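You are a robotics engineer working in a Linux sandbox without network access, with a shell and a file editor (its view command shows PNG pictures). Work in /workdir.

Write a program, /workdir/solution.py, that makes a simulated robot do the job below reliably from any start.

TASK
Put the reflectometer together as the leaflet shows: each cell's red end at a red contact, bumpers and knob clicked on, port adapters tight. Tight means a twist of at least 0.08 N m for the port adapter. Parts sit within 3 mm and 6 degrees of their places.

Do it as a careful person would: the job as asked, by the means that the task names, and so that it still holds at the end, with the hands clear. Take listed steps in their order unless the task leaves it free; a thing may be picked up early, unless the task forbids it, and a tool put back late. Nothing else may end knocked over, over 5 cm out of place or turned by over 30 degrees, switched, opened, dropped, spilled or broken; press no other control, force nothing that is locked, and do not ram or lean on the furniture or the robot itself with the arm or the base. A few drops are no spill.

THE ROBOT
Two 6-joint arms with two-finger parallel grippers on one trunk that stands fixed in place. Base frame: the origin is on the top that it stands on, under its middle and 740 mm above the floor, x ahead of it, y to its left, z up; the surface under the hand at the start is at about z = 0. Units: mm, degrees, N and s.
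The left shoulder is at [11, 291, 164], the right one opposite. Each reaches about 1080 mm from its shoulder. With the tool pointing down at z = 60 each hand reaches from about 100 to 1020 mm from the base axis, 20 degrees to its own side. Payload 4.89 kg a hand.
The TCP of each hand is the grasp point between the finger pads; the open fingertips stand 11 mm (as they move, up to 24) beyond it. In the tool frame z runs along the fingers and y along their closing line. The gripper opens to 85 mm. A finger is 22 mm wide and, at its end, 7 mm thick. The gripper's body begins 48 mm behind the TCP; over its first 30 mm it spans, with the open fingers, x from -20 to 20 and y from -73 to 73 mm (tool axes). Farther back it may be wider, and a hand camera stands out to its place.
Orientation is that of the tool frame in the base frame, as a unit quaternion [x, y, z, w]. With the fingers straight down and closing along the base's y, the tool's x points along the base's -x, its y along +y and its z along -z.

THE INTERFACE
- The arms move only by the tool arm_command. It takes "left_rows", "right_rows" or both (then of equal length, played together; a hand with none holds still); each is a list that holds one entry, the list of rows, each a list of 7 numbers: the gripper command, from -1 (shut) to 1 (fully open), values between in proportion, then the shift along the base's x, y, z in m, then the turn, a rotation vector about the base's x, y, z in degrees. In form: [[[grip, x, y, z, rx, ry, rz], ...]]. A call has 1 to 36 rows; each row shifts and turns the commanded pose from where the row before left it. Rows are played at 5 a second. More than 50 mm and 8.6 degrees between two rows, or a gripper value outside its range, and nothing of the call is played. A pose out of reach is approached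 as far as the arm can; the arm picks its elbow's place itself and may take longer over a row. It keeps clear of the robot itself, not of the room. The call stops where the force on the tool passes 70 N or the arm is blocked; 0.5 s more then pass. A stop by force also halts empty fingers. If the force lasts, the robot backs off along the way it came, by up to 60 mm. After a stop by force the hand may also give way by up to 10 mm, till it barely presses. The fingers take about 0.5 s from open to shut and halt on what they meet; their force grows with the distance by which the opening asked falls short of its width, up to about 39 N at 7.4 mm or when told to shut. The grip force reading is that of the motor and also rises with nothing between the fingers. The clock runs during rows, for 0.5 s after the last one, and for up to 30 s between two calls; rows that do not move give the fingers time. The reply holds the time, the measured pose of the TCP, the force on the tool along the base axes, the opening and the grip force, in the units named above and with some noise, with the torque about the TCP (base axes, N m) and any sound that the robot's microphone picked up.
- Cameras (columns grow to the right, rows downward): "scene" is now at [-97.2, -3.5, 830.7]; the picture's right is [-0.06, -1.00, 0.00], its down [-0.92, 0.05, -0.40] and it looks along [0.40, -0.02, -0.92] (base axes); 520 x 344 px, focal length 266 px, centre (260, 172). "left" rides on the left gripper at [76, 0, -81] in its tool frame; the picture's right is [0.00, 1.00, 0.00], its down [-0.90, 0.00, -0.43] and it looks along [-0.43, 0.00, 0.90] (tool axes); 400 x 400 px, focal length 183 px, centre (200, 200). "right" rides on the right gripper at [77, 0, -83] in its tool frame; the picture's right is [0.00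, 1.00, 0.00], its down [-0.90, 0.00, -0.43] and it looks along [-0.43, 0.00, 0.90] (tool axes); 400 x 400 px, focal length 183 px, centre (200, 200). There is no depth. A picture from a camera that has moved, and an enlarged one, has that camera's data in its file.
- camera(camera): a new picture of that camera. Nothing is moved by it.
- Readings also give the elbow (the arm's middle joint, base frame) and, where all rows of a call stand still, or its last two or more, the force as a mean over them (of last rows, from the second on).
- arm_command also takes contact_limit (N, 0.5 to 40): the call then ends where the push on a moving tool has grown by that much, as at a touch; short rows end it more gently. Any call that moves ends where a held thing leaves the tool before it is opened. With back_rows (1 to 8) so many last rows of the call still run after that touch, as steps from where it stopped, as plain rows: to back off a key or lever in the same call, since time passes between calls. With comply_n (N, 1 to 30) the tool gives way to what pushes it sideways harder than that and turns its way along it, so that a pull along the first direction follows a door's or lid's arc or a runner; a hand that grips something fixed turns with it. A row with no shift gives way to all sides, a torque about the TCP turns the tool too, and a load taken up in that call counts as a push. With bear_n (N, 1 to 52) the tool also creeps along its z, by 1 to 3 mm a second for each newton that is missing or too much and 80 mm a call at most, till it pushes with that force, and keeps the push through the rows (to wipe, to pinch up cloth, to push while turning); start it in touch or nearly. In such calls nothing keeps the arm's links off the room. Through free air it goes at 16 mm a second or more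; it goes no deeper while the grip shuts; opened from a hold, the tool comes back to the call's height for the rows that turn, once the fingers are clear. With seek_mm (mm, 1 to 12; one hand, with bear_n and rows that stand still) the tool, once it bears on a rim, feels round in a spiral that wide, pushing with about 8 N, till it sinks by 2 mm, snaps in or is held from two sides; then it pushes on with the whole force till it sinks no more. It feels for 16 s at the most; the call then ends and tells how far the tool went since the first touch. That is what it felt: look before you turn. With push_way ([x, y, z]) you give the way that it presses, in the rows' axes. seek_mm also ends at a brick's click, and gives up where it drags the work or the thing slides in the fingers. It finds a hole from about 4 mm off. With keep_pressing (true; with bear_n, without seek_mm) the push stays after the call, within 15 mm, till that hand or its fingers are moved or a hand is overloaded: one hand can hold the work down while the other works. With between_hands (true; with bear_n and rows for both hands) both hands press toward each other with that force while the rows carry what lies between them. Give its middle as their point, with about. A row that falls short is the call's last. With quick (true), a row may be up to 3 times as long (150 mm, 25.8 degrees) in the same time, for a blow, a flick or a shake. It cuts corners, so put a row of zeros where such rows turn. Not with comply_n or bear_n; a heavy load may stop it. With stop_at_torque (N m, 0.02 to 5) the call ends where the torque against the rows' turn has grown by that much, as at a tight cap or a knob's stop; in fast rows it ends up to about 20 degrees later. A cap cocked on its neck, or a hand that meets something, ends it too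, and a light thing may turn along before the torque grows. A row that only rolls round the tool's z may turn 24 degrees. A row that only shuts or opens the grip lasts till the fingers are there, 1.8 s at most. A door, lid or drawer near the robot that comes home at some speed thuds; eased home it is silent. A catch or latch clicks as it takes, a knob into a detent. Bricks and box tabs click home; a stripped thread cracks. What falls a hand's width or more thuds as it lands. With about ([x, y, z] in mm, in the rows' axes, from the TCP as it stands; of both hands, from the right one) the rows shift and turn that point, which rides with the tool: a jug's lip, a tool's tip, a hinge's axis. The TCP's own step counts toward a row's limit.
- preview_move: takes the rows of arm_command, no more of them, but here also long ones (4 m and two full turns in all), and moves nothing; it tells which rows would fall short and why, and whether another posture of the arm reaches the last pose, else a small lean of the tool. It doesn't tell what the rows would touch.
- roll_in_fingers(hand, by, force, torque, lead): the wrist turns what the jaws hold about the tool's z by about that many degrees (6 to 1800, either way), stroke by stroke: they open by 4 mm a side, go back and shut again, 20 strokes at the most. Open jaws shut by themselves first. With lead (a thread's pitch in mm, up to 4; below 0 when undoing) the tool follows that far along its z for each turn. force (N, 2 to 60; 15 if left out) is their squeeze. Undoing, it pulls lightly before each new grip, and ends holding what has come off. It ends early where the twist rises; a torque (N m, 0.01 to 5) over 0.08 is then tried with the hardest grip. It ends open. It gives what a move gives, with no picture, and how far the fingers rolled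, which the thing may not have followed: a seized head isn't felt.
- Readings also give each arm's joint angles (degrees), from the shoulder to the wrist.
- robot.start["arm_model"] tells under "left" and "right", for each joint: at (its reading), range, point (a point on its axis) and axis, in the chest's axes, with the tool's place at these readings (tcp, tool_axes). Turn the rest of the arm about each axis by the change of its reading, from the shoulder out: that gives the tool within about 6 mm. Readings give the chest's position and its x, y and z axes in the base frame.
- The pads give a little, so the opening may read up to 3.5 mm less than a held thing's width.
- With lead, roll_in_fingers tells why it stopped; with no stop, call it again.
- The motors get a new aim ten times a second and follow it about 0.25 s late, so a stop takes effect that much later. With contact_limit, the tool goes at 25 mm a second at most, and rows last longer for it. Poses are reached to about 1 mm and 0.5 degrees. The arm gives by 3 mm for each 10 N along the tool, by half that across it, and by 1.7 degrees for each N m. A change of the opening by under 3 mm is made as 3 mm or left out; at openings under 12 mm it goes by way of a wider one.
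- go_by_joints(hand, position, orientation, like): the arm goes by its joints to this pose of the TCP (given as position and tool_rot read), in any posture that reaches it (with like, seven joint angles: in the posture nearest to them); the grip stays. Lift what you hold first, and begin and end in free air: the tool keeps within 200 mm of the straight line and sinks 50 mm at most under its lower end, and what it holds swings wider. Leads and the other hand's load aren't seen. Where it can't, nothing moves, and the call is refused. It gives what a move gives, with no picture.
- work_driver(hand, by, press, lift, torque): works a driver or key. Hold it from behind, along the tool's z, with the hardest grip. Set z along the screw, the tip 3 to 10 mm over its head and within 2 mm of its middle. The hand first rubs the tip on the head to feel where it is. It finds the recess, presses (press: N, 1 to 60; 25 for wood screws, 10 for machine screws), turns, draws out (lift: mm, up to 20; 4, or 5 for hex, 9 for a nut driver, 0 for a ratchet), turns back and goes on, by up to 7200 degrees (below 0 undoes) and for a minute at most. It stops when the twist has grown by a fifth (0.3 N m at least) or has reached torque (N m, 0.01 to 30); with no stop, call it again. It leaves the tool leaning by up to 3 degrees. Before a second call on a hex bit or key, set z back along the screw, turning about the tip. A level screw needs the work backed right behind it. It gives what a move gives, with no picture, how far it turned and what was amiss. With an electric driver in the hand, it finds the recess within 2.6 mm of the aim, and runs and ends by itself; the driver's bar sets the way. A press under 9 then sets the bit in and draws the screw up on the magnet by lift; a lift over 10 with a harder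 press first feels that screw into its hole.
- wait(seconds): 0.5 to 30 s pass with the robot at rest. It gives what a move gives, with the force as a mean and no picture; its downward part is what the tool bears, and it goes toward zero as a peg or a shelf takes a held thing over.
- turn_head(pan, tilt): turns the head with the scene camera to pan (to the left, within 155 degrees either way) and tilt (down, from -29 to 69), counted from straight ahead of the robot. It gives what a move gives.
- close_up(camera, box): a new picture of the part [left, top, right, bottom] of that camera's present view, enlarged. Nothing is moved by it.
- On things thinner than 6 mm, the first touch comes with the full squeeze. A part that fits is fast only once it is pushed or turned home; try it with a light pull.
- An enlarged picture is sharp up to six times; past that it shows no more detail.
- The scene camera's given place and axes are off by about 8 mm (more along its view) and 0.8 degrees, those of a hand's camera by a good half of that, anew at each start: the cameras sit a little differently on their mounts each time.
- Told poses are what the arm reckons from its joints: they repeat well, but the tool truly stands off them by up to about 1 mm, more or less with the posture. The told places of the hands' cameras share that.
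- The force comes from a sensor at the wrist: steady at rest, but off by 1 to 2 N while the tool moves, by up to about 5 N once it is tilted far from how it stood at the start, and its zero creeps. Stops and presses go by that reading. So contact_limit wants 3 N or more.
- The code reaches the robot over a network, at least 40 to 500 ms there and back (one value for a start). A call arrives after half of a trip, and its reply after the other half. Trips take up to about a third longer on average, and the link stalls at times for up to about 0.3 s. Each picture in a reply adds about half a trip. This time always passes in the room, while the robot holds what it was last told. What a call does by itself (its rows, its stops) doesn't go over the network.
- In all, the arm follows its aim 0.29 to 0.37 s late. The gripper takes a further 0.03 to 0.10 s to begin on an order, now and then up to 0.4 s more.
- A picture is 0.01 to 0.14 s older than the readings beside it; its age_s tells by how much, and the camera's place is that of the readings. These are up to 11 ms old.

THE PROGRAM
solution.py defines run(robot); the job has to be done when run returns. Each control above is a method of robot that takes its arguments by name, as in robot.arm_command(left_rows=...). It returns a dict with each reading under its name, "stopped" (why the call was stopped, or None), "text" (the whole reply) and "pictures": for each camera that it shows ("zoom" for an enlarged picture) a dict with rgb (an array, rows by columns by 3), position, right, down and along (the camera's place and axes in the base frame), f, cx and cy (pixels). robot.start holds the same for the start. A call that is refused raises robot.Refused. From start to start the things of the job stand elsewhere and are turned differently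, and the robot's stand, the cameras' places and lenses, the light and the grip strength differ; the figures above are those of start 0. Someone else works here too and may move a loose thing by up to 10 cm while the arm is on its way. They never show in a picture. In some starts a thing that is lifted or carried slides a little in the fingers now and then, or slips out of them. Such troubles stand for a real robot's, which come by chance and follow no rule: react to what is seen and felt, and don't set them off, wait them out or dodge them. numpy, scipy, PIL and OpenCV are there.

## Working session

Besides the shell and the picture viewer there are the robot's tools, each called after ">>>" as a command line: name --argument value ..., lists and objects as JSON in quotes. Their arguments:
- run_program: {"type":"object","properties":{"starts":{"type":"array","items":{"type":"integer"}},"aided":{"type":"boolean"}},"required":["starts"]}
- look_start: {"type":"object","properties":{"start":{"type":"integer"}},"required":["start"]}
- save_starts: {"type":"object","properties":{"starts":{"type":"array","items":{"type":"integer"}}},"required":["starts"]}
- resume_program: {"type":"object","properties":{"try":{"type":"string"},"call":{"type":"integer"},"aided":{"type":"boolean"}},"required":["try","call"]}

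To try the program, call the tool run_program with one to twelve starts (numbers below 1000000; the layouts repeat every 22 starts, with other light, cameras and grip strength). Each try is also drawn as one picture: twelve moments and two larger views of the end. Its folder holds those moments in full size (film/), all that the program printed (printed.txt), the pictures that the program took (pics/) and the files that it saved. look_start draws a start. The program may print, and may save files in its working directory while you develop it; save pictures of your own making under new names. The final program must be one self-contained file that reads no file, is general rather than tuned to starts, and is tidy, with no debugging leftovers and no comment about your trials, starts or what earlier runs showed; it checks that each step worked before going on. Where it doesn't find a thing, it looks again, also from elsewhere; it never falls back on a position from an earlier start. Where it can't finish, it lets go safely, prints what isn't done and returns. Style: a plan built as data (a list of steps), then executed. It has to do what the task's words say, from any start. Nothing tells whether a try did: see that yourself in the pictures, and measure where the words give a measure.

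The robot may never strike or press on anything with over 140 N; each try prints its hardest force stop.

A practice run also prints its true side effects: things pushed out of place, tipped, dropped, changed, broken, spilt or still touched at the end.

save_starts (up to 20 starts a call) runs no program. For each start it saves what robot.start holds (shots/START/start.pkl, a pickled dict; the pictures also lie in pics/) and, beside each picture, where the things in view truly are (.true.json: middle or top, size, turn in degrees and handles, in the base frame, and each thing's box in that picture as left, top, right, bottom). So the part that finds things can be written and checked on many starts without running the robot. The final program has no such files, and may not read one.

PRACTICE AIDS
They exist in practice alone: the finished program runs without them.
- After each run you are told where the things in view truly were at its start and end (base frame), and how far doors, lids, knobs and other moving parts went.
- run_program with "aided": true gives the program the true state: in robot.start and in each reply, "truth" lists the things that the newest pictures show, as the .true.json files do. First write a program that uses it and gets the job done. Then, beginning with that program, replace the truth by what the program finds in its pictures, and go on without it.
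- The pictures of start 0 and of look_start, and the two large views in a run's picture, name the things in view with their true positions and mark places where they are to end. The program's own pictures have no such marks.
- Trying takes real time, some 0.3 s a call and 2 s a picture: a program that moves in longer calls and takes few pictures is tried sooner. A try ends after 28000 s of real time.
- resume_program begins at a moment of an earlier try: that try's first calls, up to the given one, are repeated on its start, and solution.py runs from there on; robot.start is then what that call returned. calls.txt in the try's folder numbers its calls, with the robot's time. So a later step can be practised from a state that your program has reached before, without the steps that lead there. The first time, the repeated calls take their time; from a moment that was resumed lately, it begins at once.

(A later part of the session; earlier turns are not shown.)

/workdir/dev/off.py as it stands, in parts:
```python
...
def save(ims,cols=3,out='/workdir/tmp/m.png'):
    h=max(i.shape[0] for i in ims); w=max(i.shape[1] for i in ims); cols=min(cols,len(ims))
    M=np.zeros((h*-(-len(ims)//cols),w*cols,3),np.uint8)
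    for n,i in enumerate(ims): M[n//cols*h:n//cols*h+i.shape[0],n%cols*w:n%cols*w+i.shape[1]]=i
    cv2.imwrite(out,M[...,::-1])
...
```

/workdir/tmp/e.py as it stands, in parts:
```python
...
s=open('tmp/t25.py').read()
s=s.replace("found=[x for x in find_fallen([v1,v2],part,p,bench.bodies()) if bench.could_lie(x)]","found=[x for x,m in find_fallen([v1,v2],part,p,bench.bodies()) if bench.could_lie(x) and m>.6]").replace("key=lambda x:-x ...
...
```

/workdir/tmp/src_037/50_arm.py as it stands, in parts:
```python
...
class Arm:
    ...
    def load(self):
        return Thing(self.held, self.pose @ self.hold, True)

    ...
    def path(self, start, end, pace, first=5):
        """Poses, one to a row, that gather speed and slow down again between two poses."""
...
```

```bash
cd /workdir && ls runs/037_start132 runs/037_start132/film && ls runs/037_start132/pics | head -5 && ls runs/037_start132/pics | wc -l && head -c 1500 runs/037_start132/calls.txt; cat tmp/inside.py
```

```text
runs/037_start132:
calls.txt
film
film.png
pics
printed.txt
solution.py

runs/037_start132/film:
00_0s.png
01_56s.png
02_128s.png
03_195s.png
04_274s.png
05_401s.png
06_599s.png
07_826s.png
08_1023s.png
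09_1202s.png
10_1528s.png
11_1708s.png
000_left.json
000_left.png
000_right.json
000_right.png
000_scene.json
354
1 8.1 s arm_command
2 10.0 s arm_command
3 18.2 s arm_command
4 21.5 s arm_command
5 22.8 s turn_head
6 23.0 s camera
7 23.4 s close_up
8 23.8 s close_up
9 24.2 s close_up
10 24.5 s close_up
11 24.9 s close_up
12 25.3 s close_up
13 42.1 s arm_command
14 44.7 s arm_command
15 44.9 s close_up
16 50.3 s arm_command
17 50.6 s close_up
18 56.0 s arm_command
19 56.2 s close_up
20 65.6 s arm_command
21 68.5 s arm_command
22 76.8 s arm_command
23 79.7 s arm_command
24 80.0 s close_up
25 85.3 s arm_command
26 85.5 s close_up
27 90.8 s arm_command
28 91.0 s close_up
29 108.5 s preview_move
30 111.6 s arm_command
31 111.8 s close_up
32 112.8 s preview_move
33 115.0 s arm_command
34 115.2 s close_up
35 117.3 s arm_command
36 120.2 s arm_command
37 121.5 s arm_command
38 121.8 s preview_move
39 127.8 s arm_command
40 128.0 s close_up
41 136.8 s arm_command
42 139.8 s arm_command
43 141.1 s turn_head
44 141.3 s camera
45 141.7 s close_up
46 142.1 s close_up
47 142.4 s close_up
48 142.8 s close_up
49 143.2 s close_up
50 143.5 s close_up
51 161.9 s preview_move
52 170.1 s arm_command
53 172.9 s arm_command
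54 173.2 s close_up
55 174.0 s close_up
56 175.7 s arm_command
57 177.8 s arm_command
58 180.1 s arm_command
59 184.7 s arm_command
60 184.9 s close_up
61 186.4 s arm_command
62 188.5 s arm_command
63 188.8 s close_up
64 189.6 s close_up
65 190.6 s preview_move
66 194.4 s arm_command
67 194.6 s close_up
68 195.6 s preview_move
69 197.9 s arm_command
70 198.2 s close_up
71 200.3 s arm_commaexec(open('dev/off.py').read())
run,step=sys.argv[1],int(sys.argv[2]); ims=[]
for r in sorted(glob.glob('runs/%s_*'%run)):
    t=open(r+'/log.txt').read().split('=== step %d '%step)[0]
    n=re.findall(r'\nwork .*\n +shown fit/(\d+)',t)[-1]
    v,d=load(r+'/rec/%s.pkl'%n); im=(255*(np.clip(v.rgb,0,255)/255)**.8).astype(np.uint8)
    cv2.putText(im,r.split('start')[1],(5,20),0,.7,(255,255,0),2); ims.append(im)
save(ims,4)
```

View /workdir/runs/037_start132/film.png

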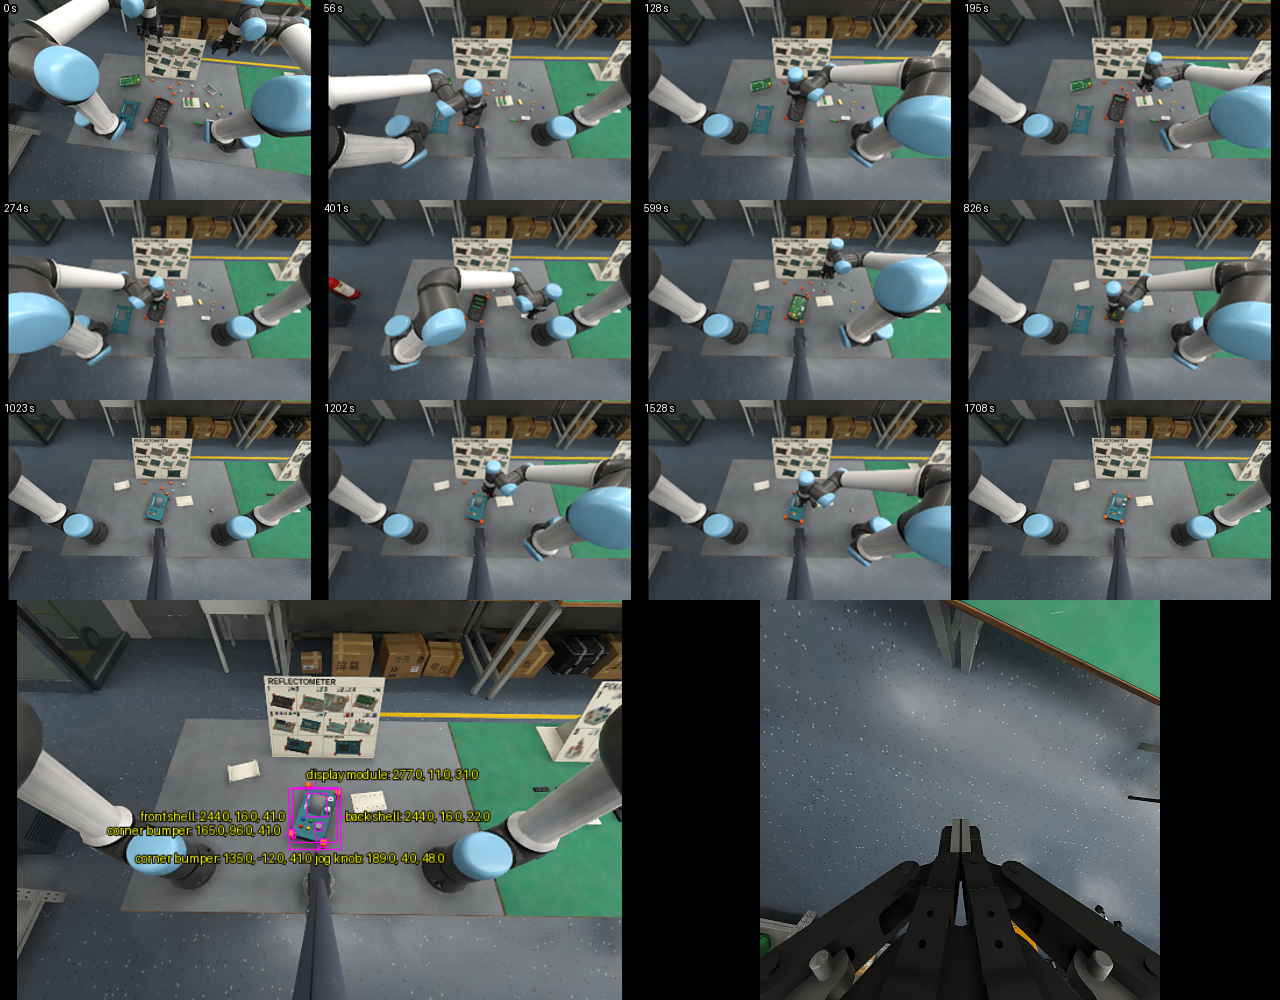

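```bash
cd /workdir && ls runs/037_start124/pics | sed -n '1,40p' | tr '\n' ' '; echo; cat runs/037_start124/pics/$(ls runs/037_start124/pics | grep json | sed -n 40p); echo; grep -c 'close_up\|camera' runs/037_start124/calls.txt; ls runs/037_start124/pics | grep -c png; ls runs/037_start124/pics | grep scene | tr '\n' ' '; cat runs/037_start124/printed.txt
```

```text
000_left.json 000_left.png 000_right.json 000_right.png 000_scene.json 000_scene.png 007_scene.json 007_scene.png 008_zoom.json 008_zoom.png 009_zoom.json 009_zoom.png 010_zoom.json 010_zoom.png 011_zoom.json 011_zoom.png 012_zoom.json 012_zoom.png 013_zoom.json 013_zoom.png 017_zoom.json 017_zoom.png 020_zoom.json 020_zoom.png 023_zoom.json 023_zoom.png 030_zoom.json 030_zoom.png 034_zoom.json 034_zoom.png 037_zoom.json 037_zoom.png 041_zoom.json 041_zoom.png 045_zoom.json 045_zoom.png 052_zoom.json 052_zoom.png 053_zoom.json 053_zoom.png 
{"position": [213.2, 123.6, 171.1], "right": [0.1709, 0.9853, -0.0001], "down": [0.8904, -0.1544, 0.4282], "along": [0.4219, -0.0732, -0.9037], "f": 241.0, "cx": 138.2, "cy": 202.6, "age_s": 0.047}
149
152
000_scene.json 000_scene.png 007_scene.json 007_scene.png 196_scene.json 196_scene.png 357_scene.json 357_scene.png The reflectometer is together.
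```

```bash
cd /workdir && cat > tmp/inside2.py <<'E'
import sys,glob,json,os,numpy as np,cv2
from PIL import Image
run=sys.argv[1]
out={'board':[], 'front':[], 'end':[]}
def lab(p,r):
    im=np.array(Image.open(p).convert('RGB').resize((400,400))); im=(255*(im/255)**.8).astype(np.uint8)
    cv2.putText(im,r.split('start')[1]+' '+os.path.basename(p)[:3],(5,20),0,.6,(255,255,0),2); return im
for r in sorted(glob.glob('runs/%s_*'%run)):
    ps=sorted(glob.glob(r+'/pics/*.png'),key=lambda p:int(os.path.basename(p).split('_')[0]))
    js=[json.load(open(p[:-4]+'.json')) for p in ps]
    def share(i,lo,hi):
        h=cv2.cvtColor(np.array(Image.open(ps[i]).convert('RGB')),cv2.COLOR_RGB2HSV).astype(int)
        return np.mean((h[...,0]*2>lo)&(h[...,0]*2<hi)&(h[...,1]>100)&(h[...,2]>40))
    got={}
    for i,p in enumerate(ps):
        if 'scene' in p and i>8 and js[i-1]['position'][2]<500:
            k='front' if share(i-1,175,210)>.08 else 'board' if share(i-1,100,165)>.1 else None
            same=js[i-1]['position'];prev=js[i-2]['position']
            if k and np.linalg.norm(np.subtract(same,prev))<2 and k not in got: got[k]=i
    for k,i in got.items():
        lo,hi,lim=(175,210,.01) if k=='front' else (100,165,.1)
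        j=i-3
        while not(js[j]['position'][2]<500 and np.linalg.norm(np.subtract(js[j]['position'],js[j+1]['position']))<2 and share(j,lo,hi)<lim and js[j+1]['f']>js[j]['f']): j-=1
        out[k].append(lab(ps[j],r))
    out['end'].append(lab(ps[-2],r))
for k,ims in out.items():
    print(k,len(ims))
    ims+= [ims[0]*0]*(-len(ims)%4)
    Image.fromarray(np.vstack([np.hstack(ims[i:i+4]) for i in range(0,len(ims),4)])).save('tmp/m_%s.png'%k)
E
python3 tmp/inside2.py 037
```

```text
board 8
front 12
end 12
```

```bash
cd /workdir && sed -i "s/share(i-1,100,165)>.1 /share(i-1,100,165)>.04 /; s/else (100,165,.1)/else (100,165,.04)/" tmp/inside2.py && python3 tmp/inside2.py 037
```

```text
board 12
front 12
end 12
```

View /workdir/tmp/m_board.png

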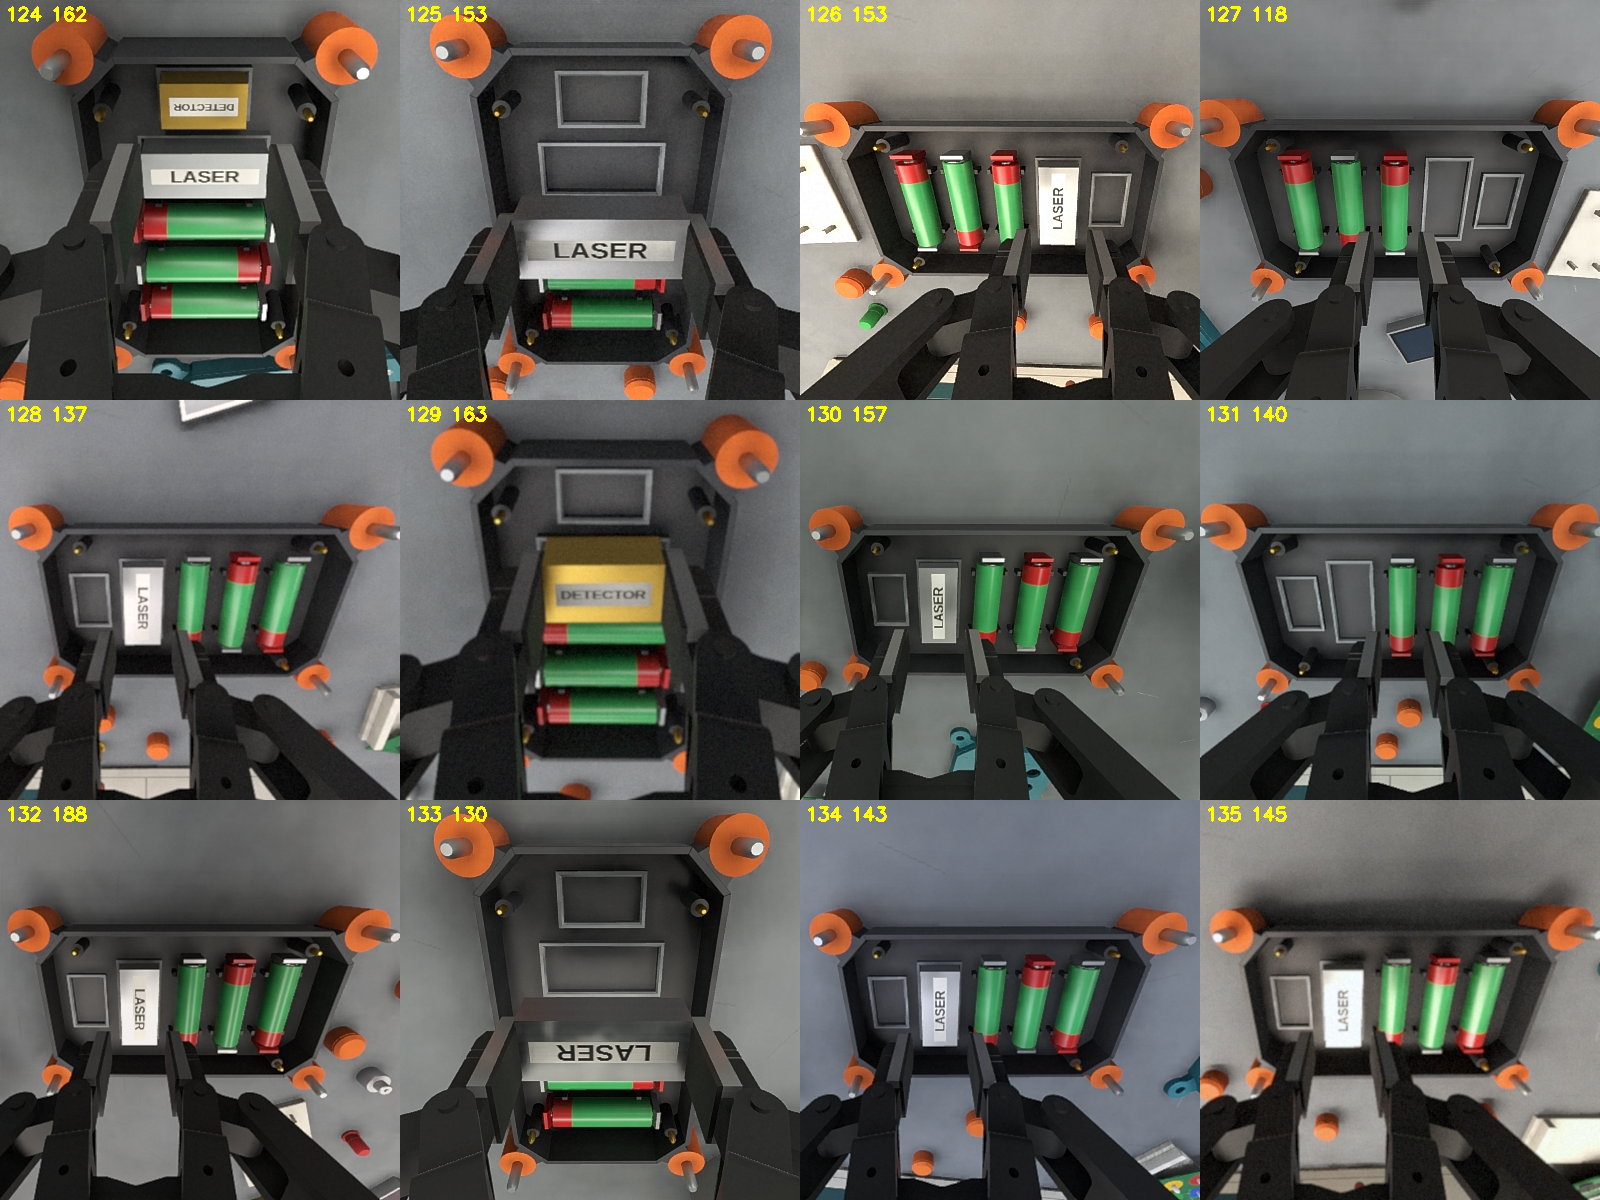

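```bash
cd /workdir && python3 - <<'E'
s=open('tmp/inside2.py').read()
s=s.replace("else (100,165,.04)","else (100,165,1)").replace("j=i-3\n","j=i-9\n")
open('tmp/inside2.py','w').write(s)
E
python3 tmp/inside2.py 037
```

```text
board 12
front 12
end 12
```

View /workdir/tmp/m_board.png

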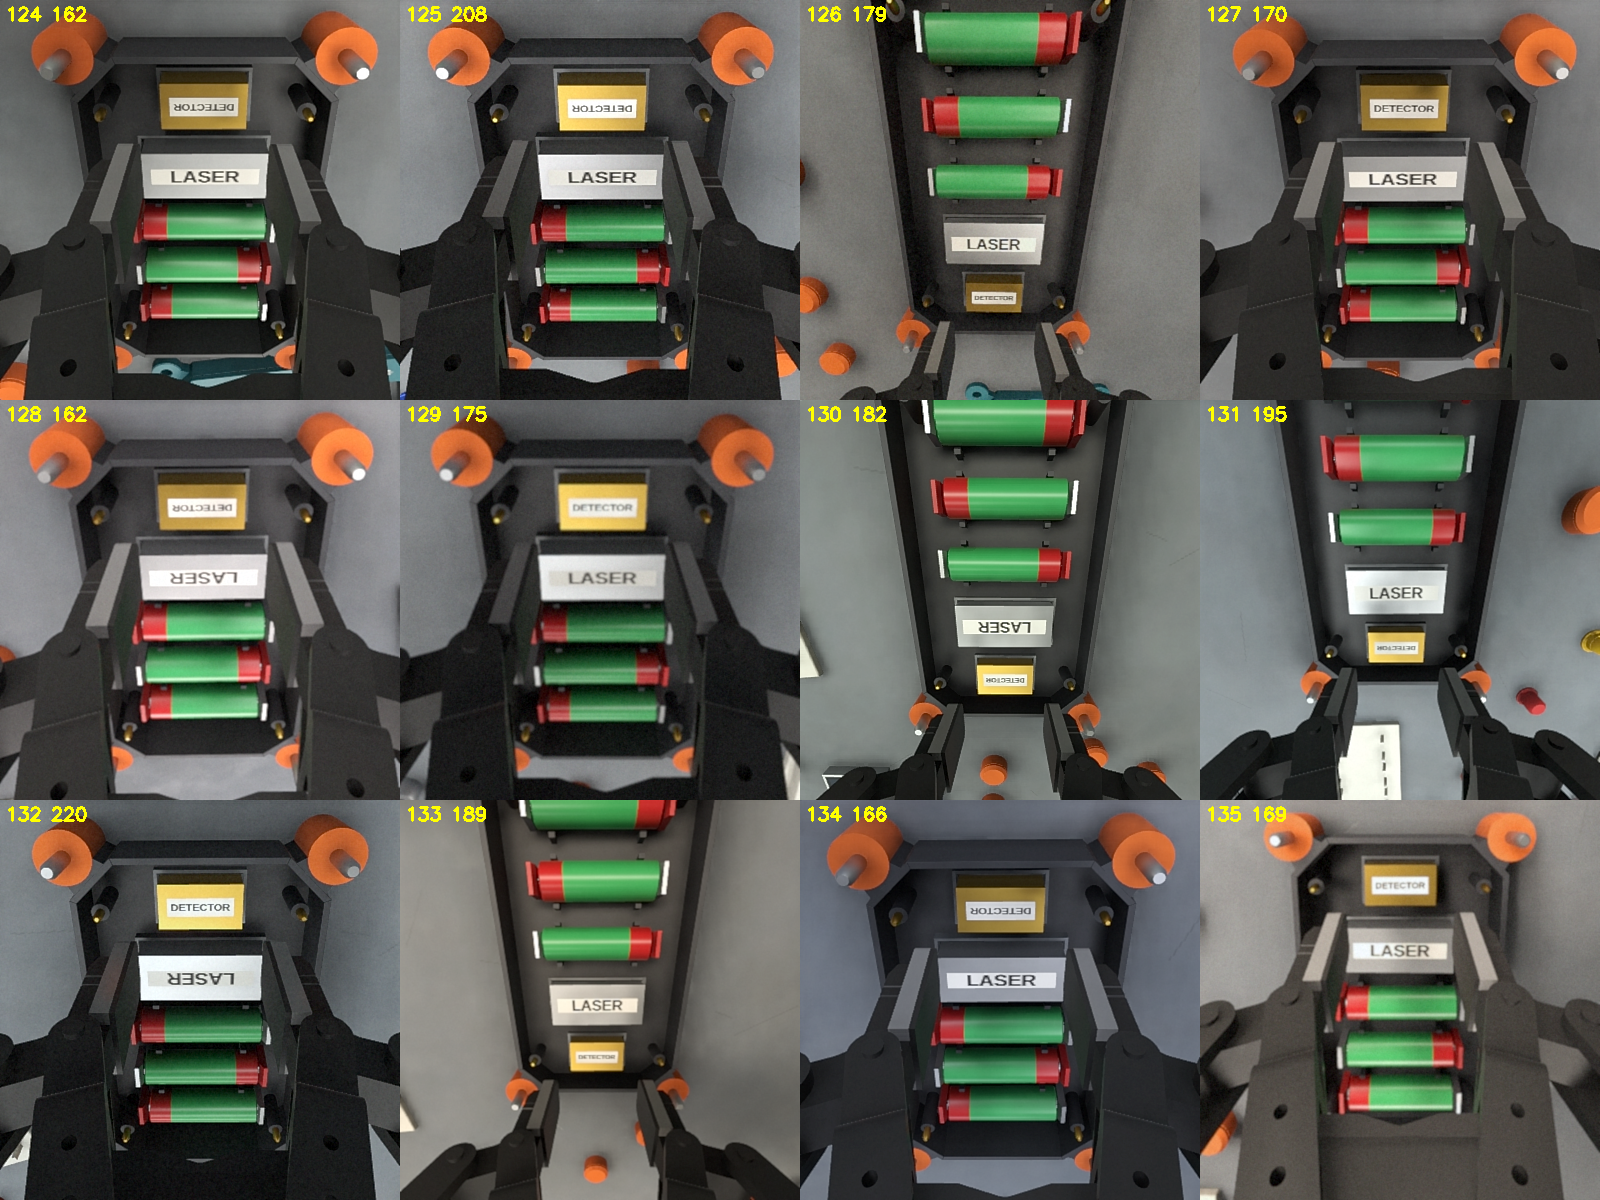

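View /workdir/tmp/m_end.png

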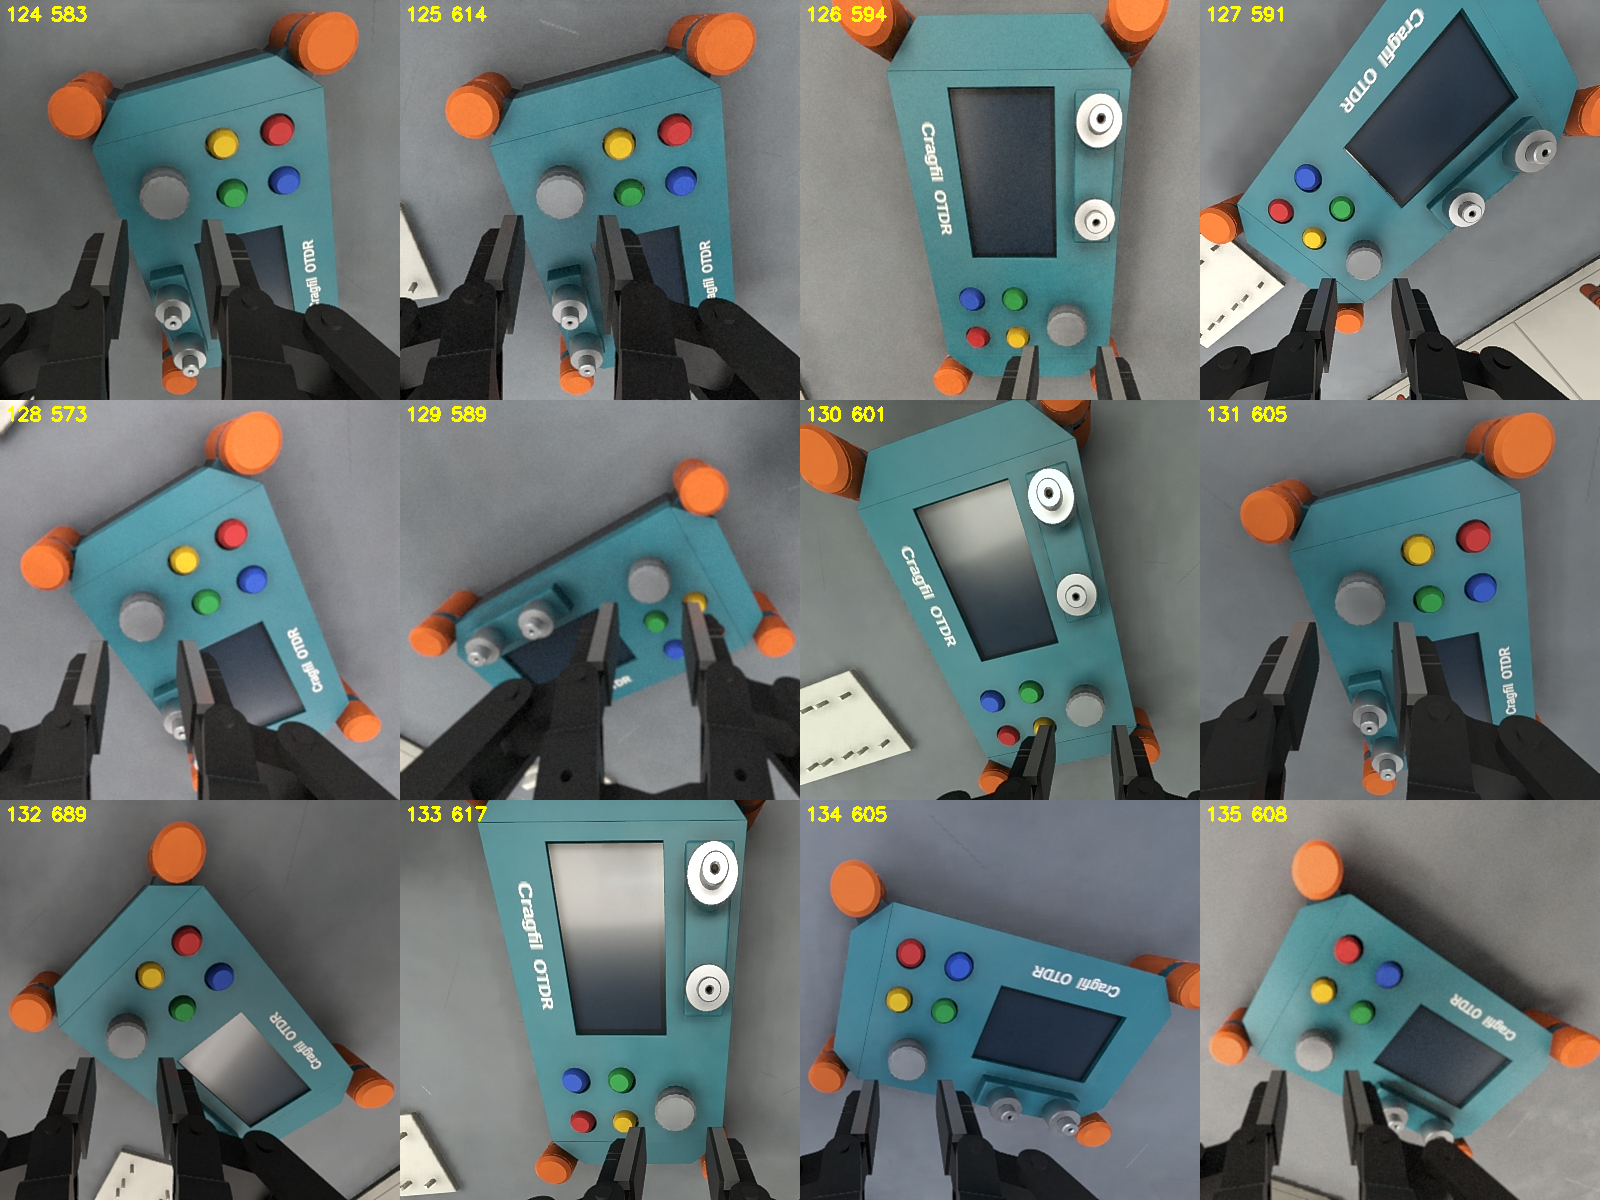

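```bash
cd /workdir && md5sum solution.py tmp/final_037.py
```

```text
4bd9ef380a07f75aba4c78dad90276bd  solution.py
4bd9ef380a07f75aba4c78dad90276bd  tmp/final_037.py
```

>>> run_program --starts '[136,137,138,139,140,141,142,143,144,145]'

```text
start 136: the program ran to its end; ended at 1550 s after 586 calls; force stops 0; side effects: none; picture: runs/038_start136/film.png
truly, at the start (base frame, mm): back shell middle [214.0, 96.0, 22.0], turned 178.0 degrees; banded cell middle [200.0, -37.0, 15.0], turned -56.0 degrees; banded cell middle [222.0, -69.0, 15.0], turned -56.0 degrees; banded cell middle [141.0, -179.0, 9.0], turned 29.0 degrees; laser module middle [159.0, -263.0, 9.0], turned -79.0 degrees; detector module middle [373.0, -211.0, 9.0], turned -59.0 degrees; keypad board middle [502.0, 394.0, 29.0], turned 90.0 degrees; display module middle [344.0, -50.0, 6.0], turned -93.0 degrees; green key cap middle [551.0, -268.0, 10.0], turned 32.0 degrees; yellow key cap middle [317.0, -284.0, 10.0], turned 178.0 degrees; blue key cap middle [380.0, 161.0, 10.0], turned -65.0 degrees; red key cap middle [537.0, -201.0, 10.0], turned 146.0 degrees; front shell middle [265.0, 360.0, 14.0], turned 4.0 degrees; jog knob middle [366.0, -129.0, 7.0], turned 114.0 degrees; port adapter middle [280.0, -177.0, 10.0], turned -120.0 degrees; port adapter middle [480.0, -283.0, 10.0], turned -144.0 degrees
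truly, at the end (base frame, mm): back shell middle [215.0, 94.0, 22.0], turned 178.0 degrees; keypad board middle [215.0, 94.0, 37.0], turned 179.0 degrees; display module middle [247.0, 97.0, 31.0], turned -2.0 degrees; green key cap middle [179.0, 101.0, 35.0], turned 62.0 degrees; yellow key cap middle [151.0, 101.0, 35.0], turned -109.0 degrees; blue key cap middle [179.0, 128.0, 35.0], turned -52.0 degrees; front shell middle [214.0, 94.0, 41.0], turned 179.0 degrees; jog knob middle [164.0, 68.0, 48.0], turned 149.0 degrees; port adapter middle [269.0, 52.0, 60.0], turned -151.0 degrees; port adapter middle [229.0, 53.0, 60.0], turned -95.0 degrees; corner bumper middle [314.0, 147.0, 41.0], turned 69.0 degrees; corner bumper middle [118.0, 153.0, 41.0], turned 14.0 degrees; corner bumper middle [115.0, 41.0, 41.0], turned 68.0 degrees; corner bumper middle [311.0, 35.0, 41.0], turned 30.0 degrees
Trying again: the cell does not lie as it seemed to.
Trying again: the front shell slipped out of the fingers.
The reflectometer is together.

start 137: the program ran to its end; ended at 1491 s after 622 calls; force stops 0; side effects: none; picture: runs/038_start137/film.png
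truly, at the start (base frame, mm): back shell middle [310.0, 22.0, 22.0], turned -91.0 degrees; banded cell middle [246.0, -160.0, 15.0], turned -94.0 degrees; banded cell middle [361.0, -144.0, 9.0], turned -175.0 degrees; banded cell middle [240.0, -236.0, 15.0], turned -94.0 degrees; laser module middle [379.0, -345.0, 9.0], turned 63.0 degrees; detector module middle [292.0, -367.0, 9.0], turned -162.0 degrees; keypad board middle [490.0, 354.0, 25.0], turned -157.0 degrees; display module middle [159.0, 5.0, 6.0], turned 16.0 degrees; green key cap middle [477.0, -110.0, 10.0], turned -101.0 degrees; blue key cap middle [407.0, 95.0, 10.0], turned -80.0 degrees; front shell middle [248.0, 340.0, 14.0], turned -127.0 degrees; port adapter middle [440.0, -225.0, 10.0], turned -83.0 degrees; port adapter middle [458.0, -275.0, 10.0], turned -61.0 degrees; corner bumper middle [414.0, 177.0, 8.0], turned 92.0 degrees; corner bumper middle [451.0, 71.0, 8.0], turned -101.0 degrees; corner bumper middle [472.0, 28.0, 8.0], turned -6.0 degrees
truly, at the end (base frame, mm): back shell middle [310.0, 23.0, 22.0], turned -91.0 degrees; keypad board middle [311.0, 22.0, 37.0], turned -91.0 degrees; display module middle [307.0, 54.0, 31.0], turned 88.0 degrees; green key cap middle [303.0, -13.0, 35.0], turned -84.0 degrees; yellow key cap middle [303.0, -42.0, 35.0], turned 37.0 degrees; front shell middle [310.0, 23.0, 41.0], turned -91.0 degrees; jog knob middle [336.0, -28.0, 48.0], turned 132.0 degrees; corner bumper middle [368.0, 120.0, 41.0], turned -164.0 degrees; corner bumper middle [364.0, -76.0, 41.0], turned -118.0 degrees; corner bumper middle [256.0, 122.0, 41.0], turned -22.0 degrees; corner bumper middle [252.0, -74.0, 41.0], turned 12.0 degrees
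Trying again: the port adapter slipped out of the fingers.
Trying again: the port adapter does not lie as it seemed to.
The reflectometer is together.

start 138: the program ran to its end; ended at 1639 s after 624 calls; force stops 0; side effects: none; picture: runs/038_start138/film.png
truly, at the start (base frame, mm): back shell middle [295.0, -80.0, 22.0], turned -90.0 degrees; banded cell middle [160.0, -168.0, 9.0], turned -171.0 degrees; banded cell middle [366.0, -291.0, 9.0], turned -175.0 degrees; laser module middle [461.0, -241.0, 9.0], turned 156.0 degrees; keypad board middle [361.0, 193.0, 29.0], turned -79.0 degrees; display module middle [550.0, -383.0, 6.0], turned -76.0 degrees; yellow key cap middle [403.0, -326.0, 10.0], turned -86.0 degrees; front shell middle [87.0, 188.0, 14.0], turned -131.0 degrees; jog knob middle [403.0, -424.0, 7.0], turned 43.0 degrees; port adapter middle [384.0, -270.0, 10.0], turned -94.0 degrees; port adapter middle [311.0, -435.0, 10.0], turned 164.0 degrees; corner bumper middle [399.0, 15.0, 8.0], turned -175.0 degrees; corner bumper middle [443.0, -33.0, 8.0], turned -17.0 degrees; corner bumper middle [401.0, -148.0, 8.0], turned 132.0 degrees; corner bumper middle [402.0, -214.0, 8.0], turned -52.0 degrees; leaflet middle [604.0, -100.0, 133.0], turned -89.0 degrees
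truly, at the end (base frame, mm): back shell middle [295.0, -82.0, 22.0], turned -91.0 degrees; banded cell middle [296.0, -48.0, 12.0], turned 89.0 degrees; laser module middle [295.0, -116.0, 12.0], turned -90.0 degrees; keypad board middle [295.0, -81.0, 37.0], turned -91.0 degrees; display module middle [291.0, -49.0, 31.0], turned -91.0 degrees; green key cap middle [288.0, -118.0, 35.0], turned -168.0 degrees; yellow key cap middle [288.0, -145.0, 35.0], turned 18.0 degrees; front shell middle [295.0, -82.0, 41.0], turned -91.0 degrees; jog knob middle [321.0, -132.0, 48.0], turned 86.0 degrees; port adapter middle [336.0, -26.0, 60.0], turned -17.0 degrees; port adapter middle [335.0, -66.0, 60.0], turned -93.0 degrees; corner bumper middle [240.0, 17.0, 41.0], turned 154.0 degrees; corner bumper middle [352.0, 16.0, 41.0], turned 72.0 degrees; corner bumper middle [350.0, -180.0, 41.0], turned 71.0 degrees; corner bumper middle [238.0, -179.0, 41.0], turned 161.0 degrees
Trying again: the fingers shut to 0.0 mm on the blue key cap.
Trying again: the blue key cap does not lie as it seemed to.
The reflectometer is together.

start 139: the program ran to its end; ended at 1264 s after 553 calls; force stops 0; side effects: none; picture: runs/038_start139/film.png
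truly, at the start (base frame, mm): back shell middle [309.0, 26.0, 22.0], turned -92.0 degrees; banded cell middle [59.0, -123.0, 9.0], turned -171.0 degrees; banded cell middle [319.0, -180.0, 15.0], turned -91.0 degrees; banded cell middle [98.0, -216.0, 9.0], turned 97.0 degrees; laser module middle [447.0, -400.0, 9.0], turned 164.0 degrees; detector module middle [238.0, -301.0, 9.0], turned -33.0 degrees; keypad board middle [528.0, 319.0, 29.0], turned 37.0 degrees; display module middle [123.0, 18.0, 6.0], turned -35.0 degrees; green key cap middle [535.0, -315.0, 10.0], turned 105.0 degrees; blue key cap middle [460.0, -118.0, 10.0], turned 117.0 degrees; front shell middle [195.0, 300.0, 14.0], turned 87.0 degrees; jog knob middle [504.0, -384.0, 7.0], turned 89.0 degrees; port adapter middle [406.0, -112.0, 10.0], turned 180.0 degrees; port adapter middle [458.0, -234.0, 10.0], turned -46.0 degrees; corner bumper middle [325.0, 191.0, 8.0], turned -89.0 degrees; corner bumper middle [415.0, 88.0, 8.0], turned -100.0 degrees
truly, at the end (base frame, mm): back shell middle [309.0, 26.0, 22.0], turned -92.0 degrees; keypad board middle [309.0, 26.0, 37.0], turned -92.0 degrees; display module middle [306.0, 58.0, 31.0], turned -92.0 degrees; green key cap middle [302.0, -10.0, 35.0], turned -176.0 degrees; blue key cap middle [275.0, -9.0, 35.0], turned -166.0 degrees; front shell middle [309.0, 26.0, 41.0], turned -92.0 degrees; jog knob middle [335.0, -25.0, 48.0], turned 139.0 degrees; port adapter middle [351.0, 81.0, 60.0], turned -88.0 degrees; corner bumper middle [368.0, 123.0, 41.0], turned 165.0 degrees; corner bumper middle [362.0, -73.0, 41.0], turned -131.0 degrees; corner bumper middle [256.0, 126.0, 41.0], turned 77.0 degrees; corner bumper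 middle [250.0, -70.0, 41.0], turned -71.0 degrees
The reflectometer is together.

start 140: the program ran to its end; ended at 1730 s after 612 calls; force stops 0; side effects: none; picture: runs/038_start140/film.png
truly, at the start (base frame, mm): back shell middle [284.0, -61.0, 22.0], turned -88.0 degrees; banded cell middle [97.0, -215.0, 9.0], turned -114.0 degrees; banded cell middle [271.0, -232.0, 15.0], turned -117.0 degrees; banded cell middle [280.0, -331.0, 15.0], turned -90.0 degrees; laser module middle [502.0, -408.0, 9.0], turned 165.0 degrees; detector module middle [407.0, -293.0, 9.0], turned 94.0 degrees; keypad board middle [437.0, 23.0, 29.0], turned 93.0 degrees; display module middle [108.0, -76.0, 6.0], turned -81.0 degrees; yellow key cap middle [367.0, -400.0, 10.0], turned 110.0 degrees; front shell middle [141.0, 208.0, 14.0], turned 26.0 degrees; jog knob middle [410.0, -532.0, 7.0], turned 114.0 degrees; port adapter middle [403.0, -341.0, 10.0], turned -134.0 degrees; port adapter middle [435.0, -230.0, 10.0], turned 149.0 degrees; corner bumper middle [403.0, -137.0, 8.0], turned -107.0 degrees; corner bumper middle [389.0, -248.0, 8.0], turned -88.0 degrees; leaflet middle [604.0, -110.0, 133.0], turned -90.0 degrees
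truly, at the end (base frame, mm): back shell middle [284.0, -61.0, 22.0], turned -88.0 degrees; detector module middle [287.0, -133.0, 12.0], turned 92.0 degrees; keypad board middle [285.0, -61.0, 37.0], turned -88.0 degrees; display module middle [280.0, -29.0, 31.0], turned -89.0 degrees; green key cap middle [280.0, -96.0, 35.0], turned -178.0 degrees; yellow key cap middle [280.0, -125.0, 35.0], turned 141.0 degrees; front shell middle [284.0, -61.0, 41.0], turned -88.0 degrees; jog knob middle [313.0, -110.0, 48.0], turned -169.0 degrees; port adapter middle [322.0, -3.0, 60.0], turned -156.0 degrees; corner bumper middle [225.0, 36.0, 41.0], turned -121.0 degrees; corner bumper middle [231.0, -160.0, 41.0], turned -45.0 degrees
Trying again: the corner bumper slipped out of the fingers.
Trying again: the fingers shut to 0.0 mm on the corner bumper.
Trying again: the corner bumper does not lie as it seemed to.
The reflectometer is together.

start 141: the program ran to its end; ended at 1600 s after 594 calls; force stops 0; side effects: none; picture: runs/038_start141/film.png
truly, at the start (base frame, mm): back shell middle [244.0, -89.0, 22.0], turned -176.0 degrees; banded cell middle [243.0, -271.0, 15.0], turned -83.0 degrees; banded cell middle [350.0, -303.0, 9.0], turned 116.0 degrees; laser module middle [337.0, -379.0, 9.0], turned 12.0 degrees; detector module middle [334.0, -460.0, 9.0], turned -113.0 degrees; keypad board middle [483.0, 226.0, 26.0], turned -30.0 degrees; display module middle [505.0, -420.0, 6.0], turned -100.0 degrees; yellow key cap middle [488.0, -512.0, 10.0], turned 28.0 degrees; front shell middle [233.0, 236.0, 14.0], turned 129.0 degrees; jog knob middle [397.0, -431.0, 7.0], turned -144.0 degrees; port adapter middle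 [473.0, -231.0, 10.0], turned -4.0 degrees; port adapter middle [469.0, -291.0, 10.0], turned 30.0 degrees; corner bumper middle [442.0, 77.0, 8.0], turned -40.0 degrees; corner bumper middle [342.0, 46.0, 8.0], turned 28.0 degrees; corner bumper middle [412.0, -189.0, 8.0], turned -88.0 degrees; corner bumper middle [420.0, -121.0, 8.0], turned 130.0 degrees
truly, at the end (base frame, mm): back shell middle [244.0, -89.0, 22.0], turned -176.0 degrees; keypad board middle [244.0, -89.0, 37.0], turned -176.0 degrees; display module middle [275.0, -83.0, 31.0], turned 4.0 degrees; green key cap middle [207.0, -86.0, 35.0], turned 42.0 degrees; yellow key cap middle [179.0, -87.0, 35.0], turned 32.0 degrees; front shell middle [245.0, -89.0, 41.0], turned -176.0 degrees; jog knob middle [196.0, -119.0, 48.0], turned -79.0 degrees; port adapter middle [303.0, -125.0, 60.0], turned -39.0 degrees; corner bumper middle [142.0, -40.0, 41.0], turned 129.0 degrees; corner bumper middle [151.0, -152.0, 41.0], turned 107.0 degrees; corner bumper middle [346.0, -138.0, 41.0], turned -152.0 degrees; corner bumper middle [338.0, -26.0, 41.0], turned 150.0 degrees
The reflectometer is together.

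start 142: the program ran to its end; ended at 1632 s after 615 calls; force stops 0; side effects: none; picture: runs/038_start142/film.png
truly, at the start (base frame, mm): back shell middle [182.0, -38.0, 22.0], turned 49.0 degrees; banded cell middle [253.0, -231.0, 15.0], turned -78.0 degrees; banded cell middle [261.0, -268.0, 15.0], turned -78.0 degrees; banded cell middle [270.0, -305.0, 15.0], turned -78.0 degrees; laser module middle [61.0, -285.0, 9.0], turned -125.0 degrees; detector module middle [335.0, -393.0, 9.0], turned 160.0 degrees; keypad board middle [452.0, 230.0, 29.0], turned 92.0 degrees; display module middle [363.0, -308.0, 6.0], turned -88.0 degrees; blue key cap middle [449.0, -431.0, 10.0], turned -31.0 degrees; red key cap middle [450.0, -195.0, 10.0], turned 84.0 degrees; front shell middle [201.0, 263.0, 14.0], turned -85.0 degrees; port adapter middle [426.0, -335.0, 10.0], turned 142.0 degrees; port adapter middle [402.0, -443.0, 10.0], turned 161.0 degrees; corner bumper middle [392.0, 57.0, 8.0], turned -12.0 degrees; corner bumper middle [395.0, -15.0, 8.0], turned -149.0 degrees; corner bumper middle [402.0, -152.0, 8.0], turned -50.0 degrees
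truly, at the end (base frame, mm): back shell middle [182.0, -39.0, 22.0], turned 49.0 degrees; keypad board middle [182.0, -39.0, 37.0], turned 49.0 degrees; display module middle [163.0, -66.0, 31.0], turned 49.0 degrees; green key cap middle [210.0, -15.0, 35.0], turned 62.0 degrees; yellow key cap middle [228.0, 6.0, 35.0], turned 52.0 degrees; red key cap middle [248.0, -13.0, 35.0], turned -125.0 degrees; front shell middle [182.0, -39.0, 41.0], turned 49.0 degrees; jog knob middle [194.0, 17.0, 48.0], turned 4.0 degrees; corner bumper middle [75.0, -76.0, 41.0], turned 81.0 degrees; corner bumper middle [204.0, 72.0, 41.0], turned -85.0 degrees; corner bumper middle [288.0, -1.0, 41.0], turned -109.0 degrees; corner bumper middle [160.0, -149.0, 41.0], turned 146.0 degrees
Trying again: the laser module slipped out of the fingers.
The reflectometer is together.

start 143: the program ran to its end; ended at 1330 s after 559 calls; force stops 0; side effects: none; picture: runs/038_start143/film.png
truly, at the start (base frame, mm): back shell middle [193.0, 32.0, 22.0], turned 89.0 degrees; banded cell middle [250.0, -147.0, 15.0], turned -98.0 degrees; banded cell middle [245.0, -185.0, 15.0], turned -98.0 degrees; banded cell middle [79.0, -139.0, 9.0], turned -152.0 degrees; laser module middle [151.0, -273.0, 9.0], turned 164.0 degrees; detector module middle [469.0, -449.0, 9.0], turned 88.0 degrees; keypad board middle [374.0, 23.0, 15.0], turned -147.0 degrees; display module middle [358.0, -174.0, 6.0], turned 3.0 degrees; green key cap middle [415.0, -376.0, 10.0], turned 16.0 degrees; yellow key cap middle [477.0, -95.0, 10.0], turned -147.0 degrees; blue key cap middle [390.0, -35.0, 10.0], turned 13.0 degrees; red key cap middle [434.0, -150.0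, 10.0], turned -7.0 degrees; front shell middle [230.0, 317.0, 14.0], turned -107.0 degrees; jog knob middle [316.0, -286.0, 7.0], turned -16.0 degrees; port adapter middle [443.0, -205.0, 10.0], turned -31.0 degrees; port adapter middle [482.0, -302.0, 10.0], turned -101.0 degrees
truly, at the end (base frame, mm): back shell middle [191.0, 29.0, 22.0], turned 88.0 degrees; keypad board middle [192.0, 29.0, 37.0], turned 89.0 degrees; display module middle [195.0, -3.0, 31.0], turned -91.0 degrees; green key cap middle [198.0, 65.0, 35.0], turned -165.0 degrees; yellow key cap middle [199.0, 93.0, 35.0], turned -163.0 degrees; blue key cap middle [226.0, 64.0, 35.0], turned 101.0 degrees; front shell middle [191.0, 29.0, 41.0], turned 88.0 degrees; jog knob middle [166.0, 80.0, 48.0], turned 55.0 degrees; port adapter middle [150.0, -26.0, 60.0], turned 53.0 degrees; port adapter middle [151.0, 14.0, 60.0], turned -24.0 degrees; corner bumper middle [138.0, 129.0, 41.0], turned 46.0 degrees; corner bumper middle [250.0, 126.0, 41.0], turned -5.0 degrees; corner bumper middle [133.0, -67.0, 41.0], turned 16.0 degrees; corner bumper middle [245.0, -70.0, 41.0], turned 141.0 degrees
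Trying again: the keypad board slipped out of the fingers.
The reflectometer is together.

start 144: the program ran to its end; ended at 1354 s after 597 calls; force stops 0; side effects: none; picture: runs/038_start144/film.png
truly, at the start (base frame, mm): back shell middle [295.0, 70.0, 22.0], turned -90.0 degrees; banded cell middle [248.0, -58.0, 9.0], turned 102.0 degrees; banded cell middle [147.0, -27.0, 9.0], turned -5.0 degrees; banded cell middle [255.0, -184.0, 15.0], turned -90.0 degrees; laser module middle [427.0, -241.0, 9.0], turned 49.0 degrees; detector module middle [421.0, -306.0, 9.0], turned -122.0 degrees; keypad board middle [455.0, 372.0, 27.0], turned -164.0 degrees; display module middle [347.0, -102.0, 6.0], turned 103.0 degrees; front shell middle [273.0, 375.0, 14.0], turned 93.0 degrees; jog knob middle [304.0, -315.0, 7.0], turned -58.0 degrees; corner bumper middle [401.0, 214.0, 8.0], turned -39.0 degrees; corner bumper middle [411.0, 99.0, 8.0], turned -32.0 degrees; corner bumper middle [448.0, 153.0, 8.0], turned -66.0 degrees; corner bumper middle [399.0, -14.0, 8.0], turned 97.0 degrees; leaflet middle [599.0, 40.0, 133.0], turned -92.0 degrees; board rest middle [423.0, 328.0, 8.0], turned -79.0 degrees
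truly, at the end (base frame, mm): back shell middle [296.0, 70.0, 22.0], turned -90.0 degrees; keypad board middle [296.0, 70.0, 37.0], turned -90.0 degrees; display module middle [292.0, 102.0, 31.0], turned 90.0 degrees; green key cap middle [290.0, 34.0, 35.0], turned 108.0 degrees; yellow key cap middle [290.0, 6.0, 35.0], turned -5.0 degrees; front shell middle [296.0, 70.0, 41.0], turned -90.0 degrees; jog knob middle [323.0, 20.0, 48.0], turned -13.0 degrees; corner bumper middle [240.0, -28.0, 41.0], turned -58.0 degrees; corner bumper middle [352.0, -28.0, 41.0], turned -47.0 degrees; corner bumper middle [352.0, 168.0, 41.0], turned 9.0 degrees; corner bumper middle [240.0, 168.0, 41.0], turned -114.0 degrees
Trying again: the fingers shut to 0.0 mm on the port adapter.
Trying again: the port adapter does not lie as it seemed to.
The reflectometer is together.

start 145: the program ran to its end; ended at 1293 s after 571 calls; force stops 0; side effects: none; picture: runs/038_start145/film.png
truly, at the start (base frame, mm): back shell middle [187.0, -69.0, 22.0], turned 91.0 degrees; banded cell middle [260.0, -244.0, 15.0], turned -92.0 degrees; banded cell middle [168.0, -265.0, 9.0], turned 85.0 degrees; banded cell middle [270.0, -404.0, 9.0], turned -72.0 degrees; laser module middle [391.0, -352.0, 9.0], turned 1.0 degrees; detector module middle [206.0, -541.0, 9.0], turned 125.0 degrees; keypad board middle [457.0, 231.0, 30.0], turned 167.0 degrees; display module middle [377.0, -193.0, 6.0], turned 14.0 degrees; green key cap middle [281.0, -532.0, 10.0], turned 124.0 degrees; yellow key cap middle [494.0, -374.0, 10.0], turned 175.0 degrees; blue key cap middle [431.0, -565.0, 10.0], turned -22.0 degrees; red key cap middle [331.0, -522.0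, 10.0], turned 39.0 degrees; front shell middle [145.0, 215.0, 14.0], turned 132.0 degrees; jog knob middle [439.0, -427.0, 7.0], turned 131.0 degrees; port adapter middle [461.0, -301.0, 10.0], turned -148.0 degrees; port adapter middle [406.0, -279.0, 10.0], turned -85.0 degrees
truly, at the end (base frame, mm): back shell middle [186.0, -69.0, 22.0], turned 91.0 degrees; banded cell middle [186.0, -135.0, 12.0], turned 91.0 degrees; banded cell middle [186.0, -103.0, 12.0], turned -89.0 degrees; banded cell middle [186.0, -72.0, 12.0], turned 91.0 degrees; laser module middle [185.0, -35.0, 12.0], turned 91.0 degrees; keypad board middle [185.0, -69.0, 37.0], turned 91.0 degrees; display module middle [190.0, -101.0, 31.0], turned 91.0 degrees; green key cap middle [191.0, -33.0, 35.0], turned -100.0 degrees; yellow key cap middle [190.0, -5.0, 35.0], turned -53.0 degrees; front shell middle [186.0, -69.0, 41.0], turned 91.0 degrees; jog knob middle [157.0, -20.0, 48.0], turned -155.0 degrees; port adapter middle [146.0, -86.0, 60.0], turned -69.0 degrees; port adapter middle [146.0, -126.0, 60.0], turned 21.0 degrees; corner bumper middle [243.0, -166.0, 41.0], turned -51.0 degrees; corner bumper middle [131.0, -168.0, 41.0], turned 132.0 degrees; corner bumper middle [128.0, 28.0, 41.0], turned 78.0 degrees
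Trying again: the fingers shut to 0.0 mm on the port adapter.
Trying again: the port adapter does not lie as it seemed to.
The reflectometer is together.
```

```bash
cd /workdir && python3 tmp/inside2.py 038
```

```text
board 9
front 10
end 10
```

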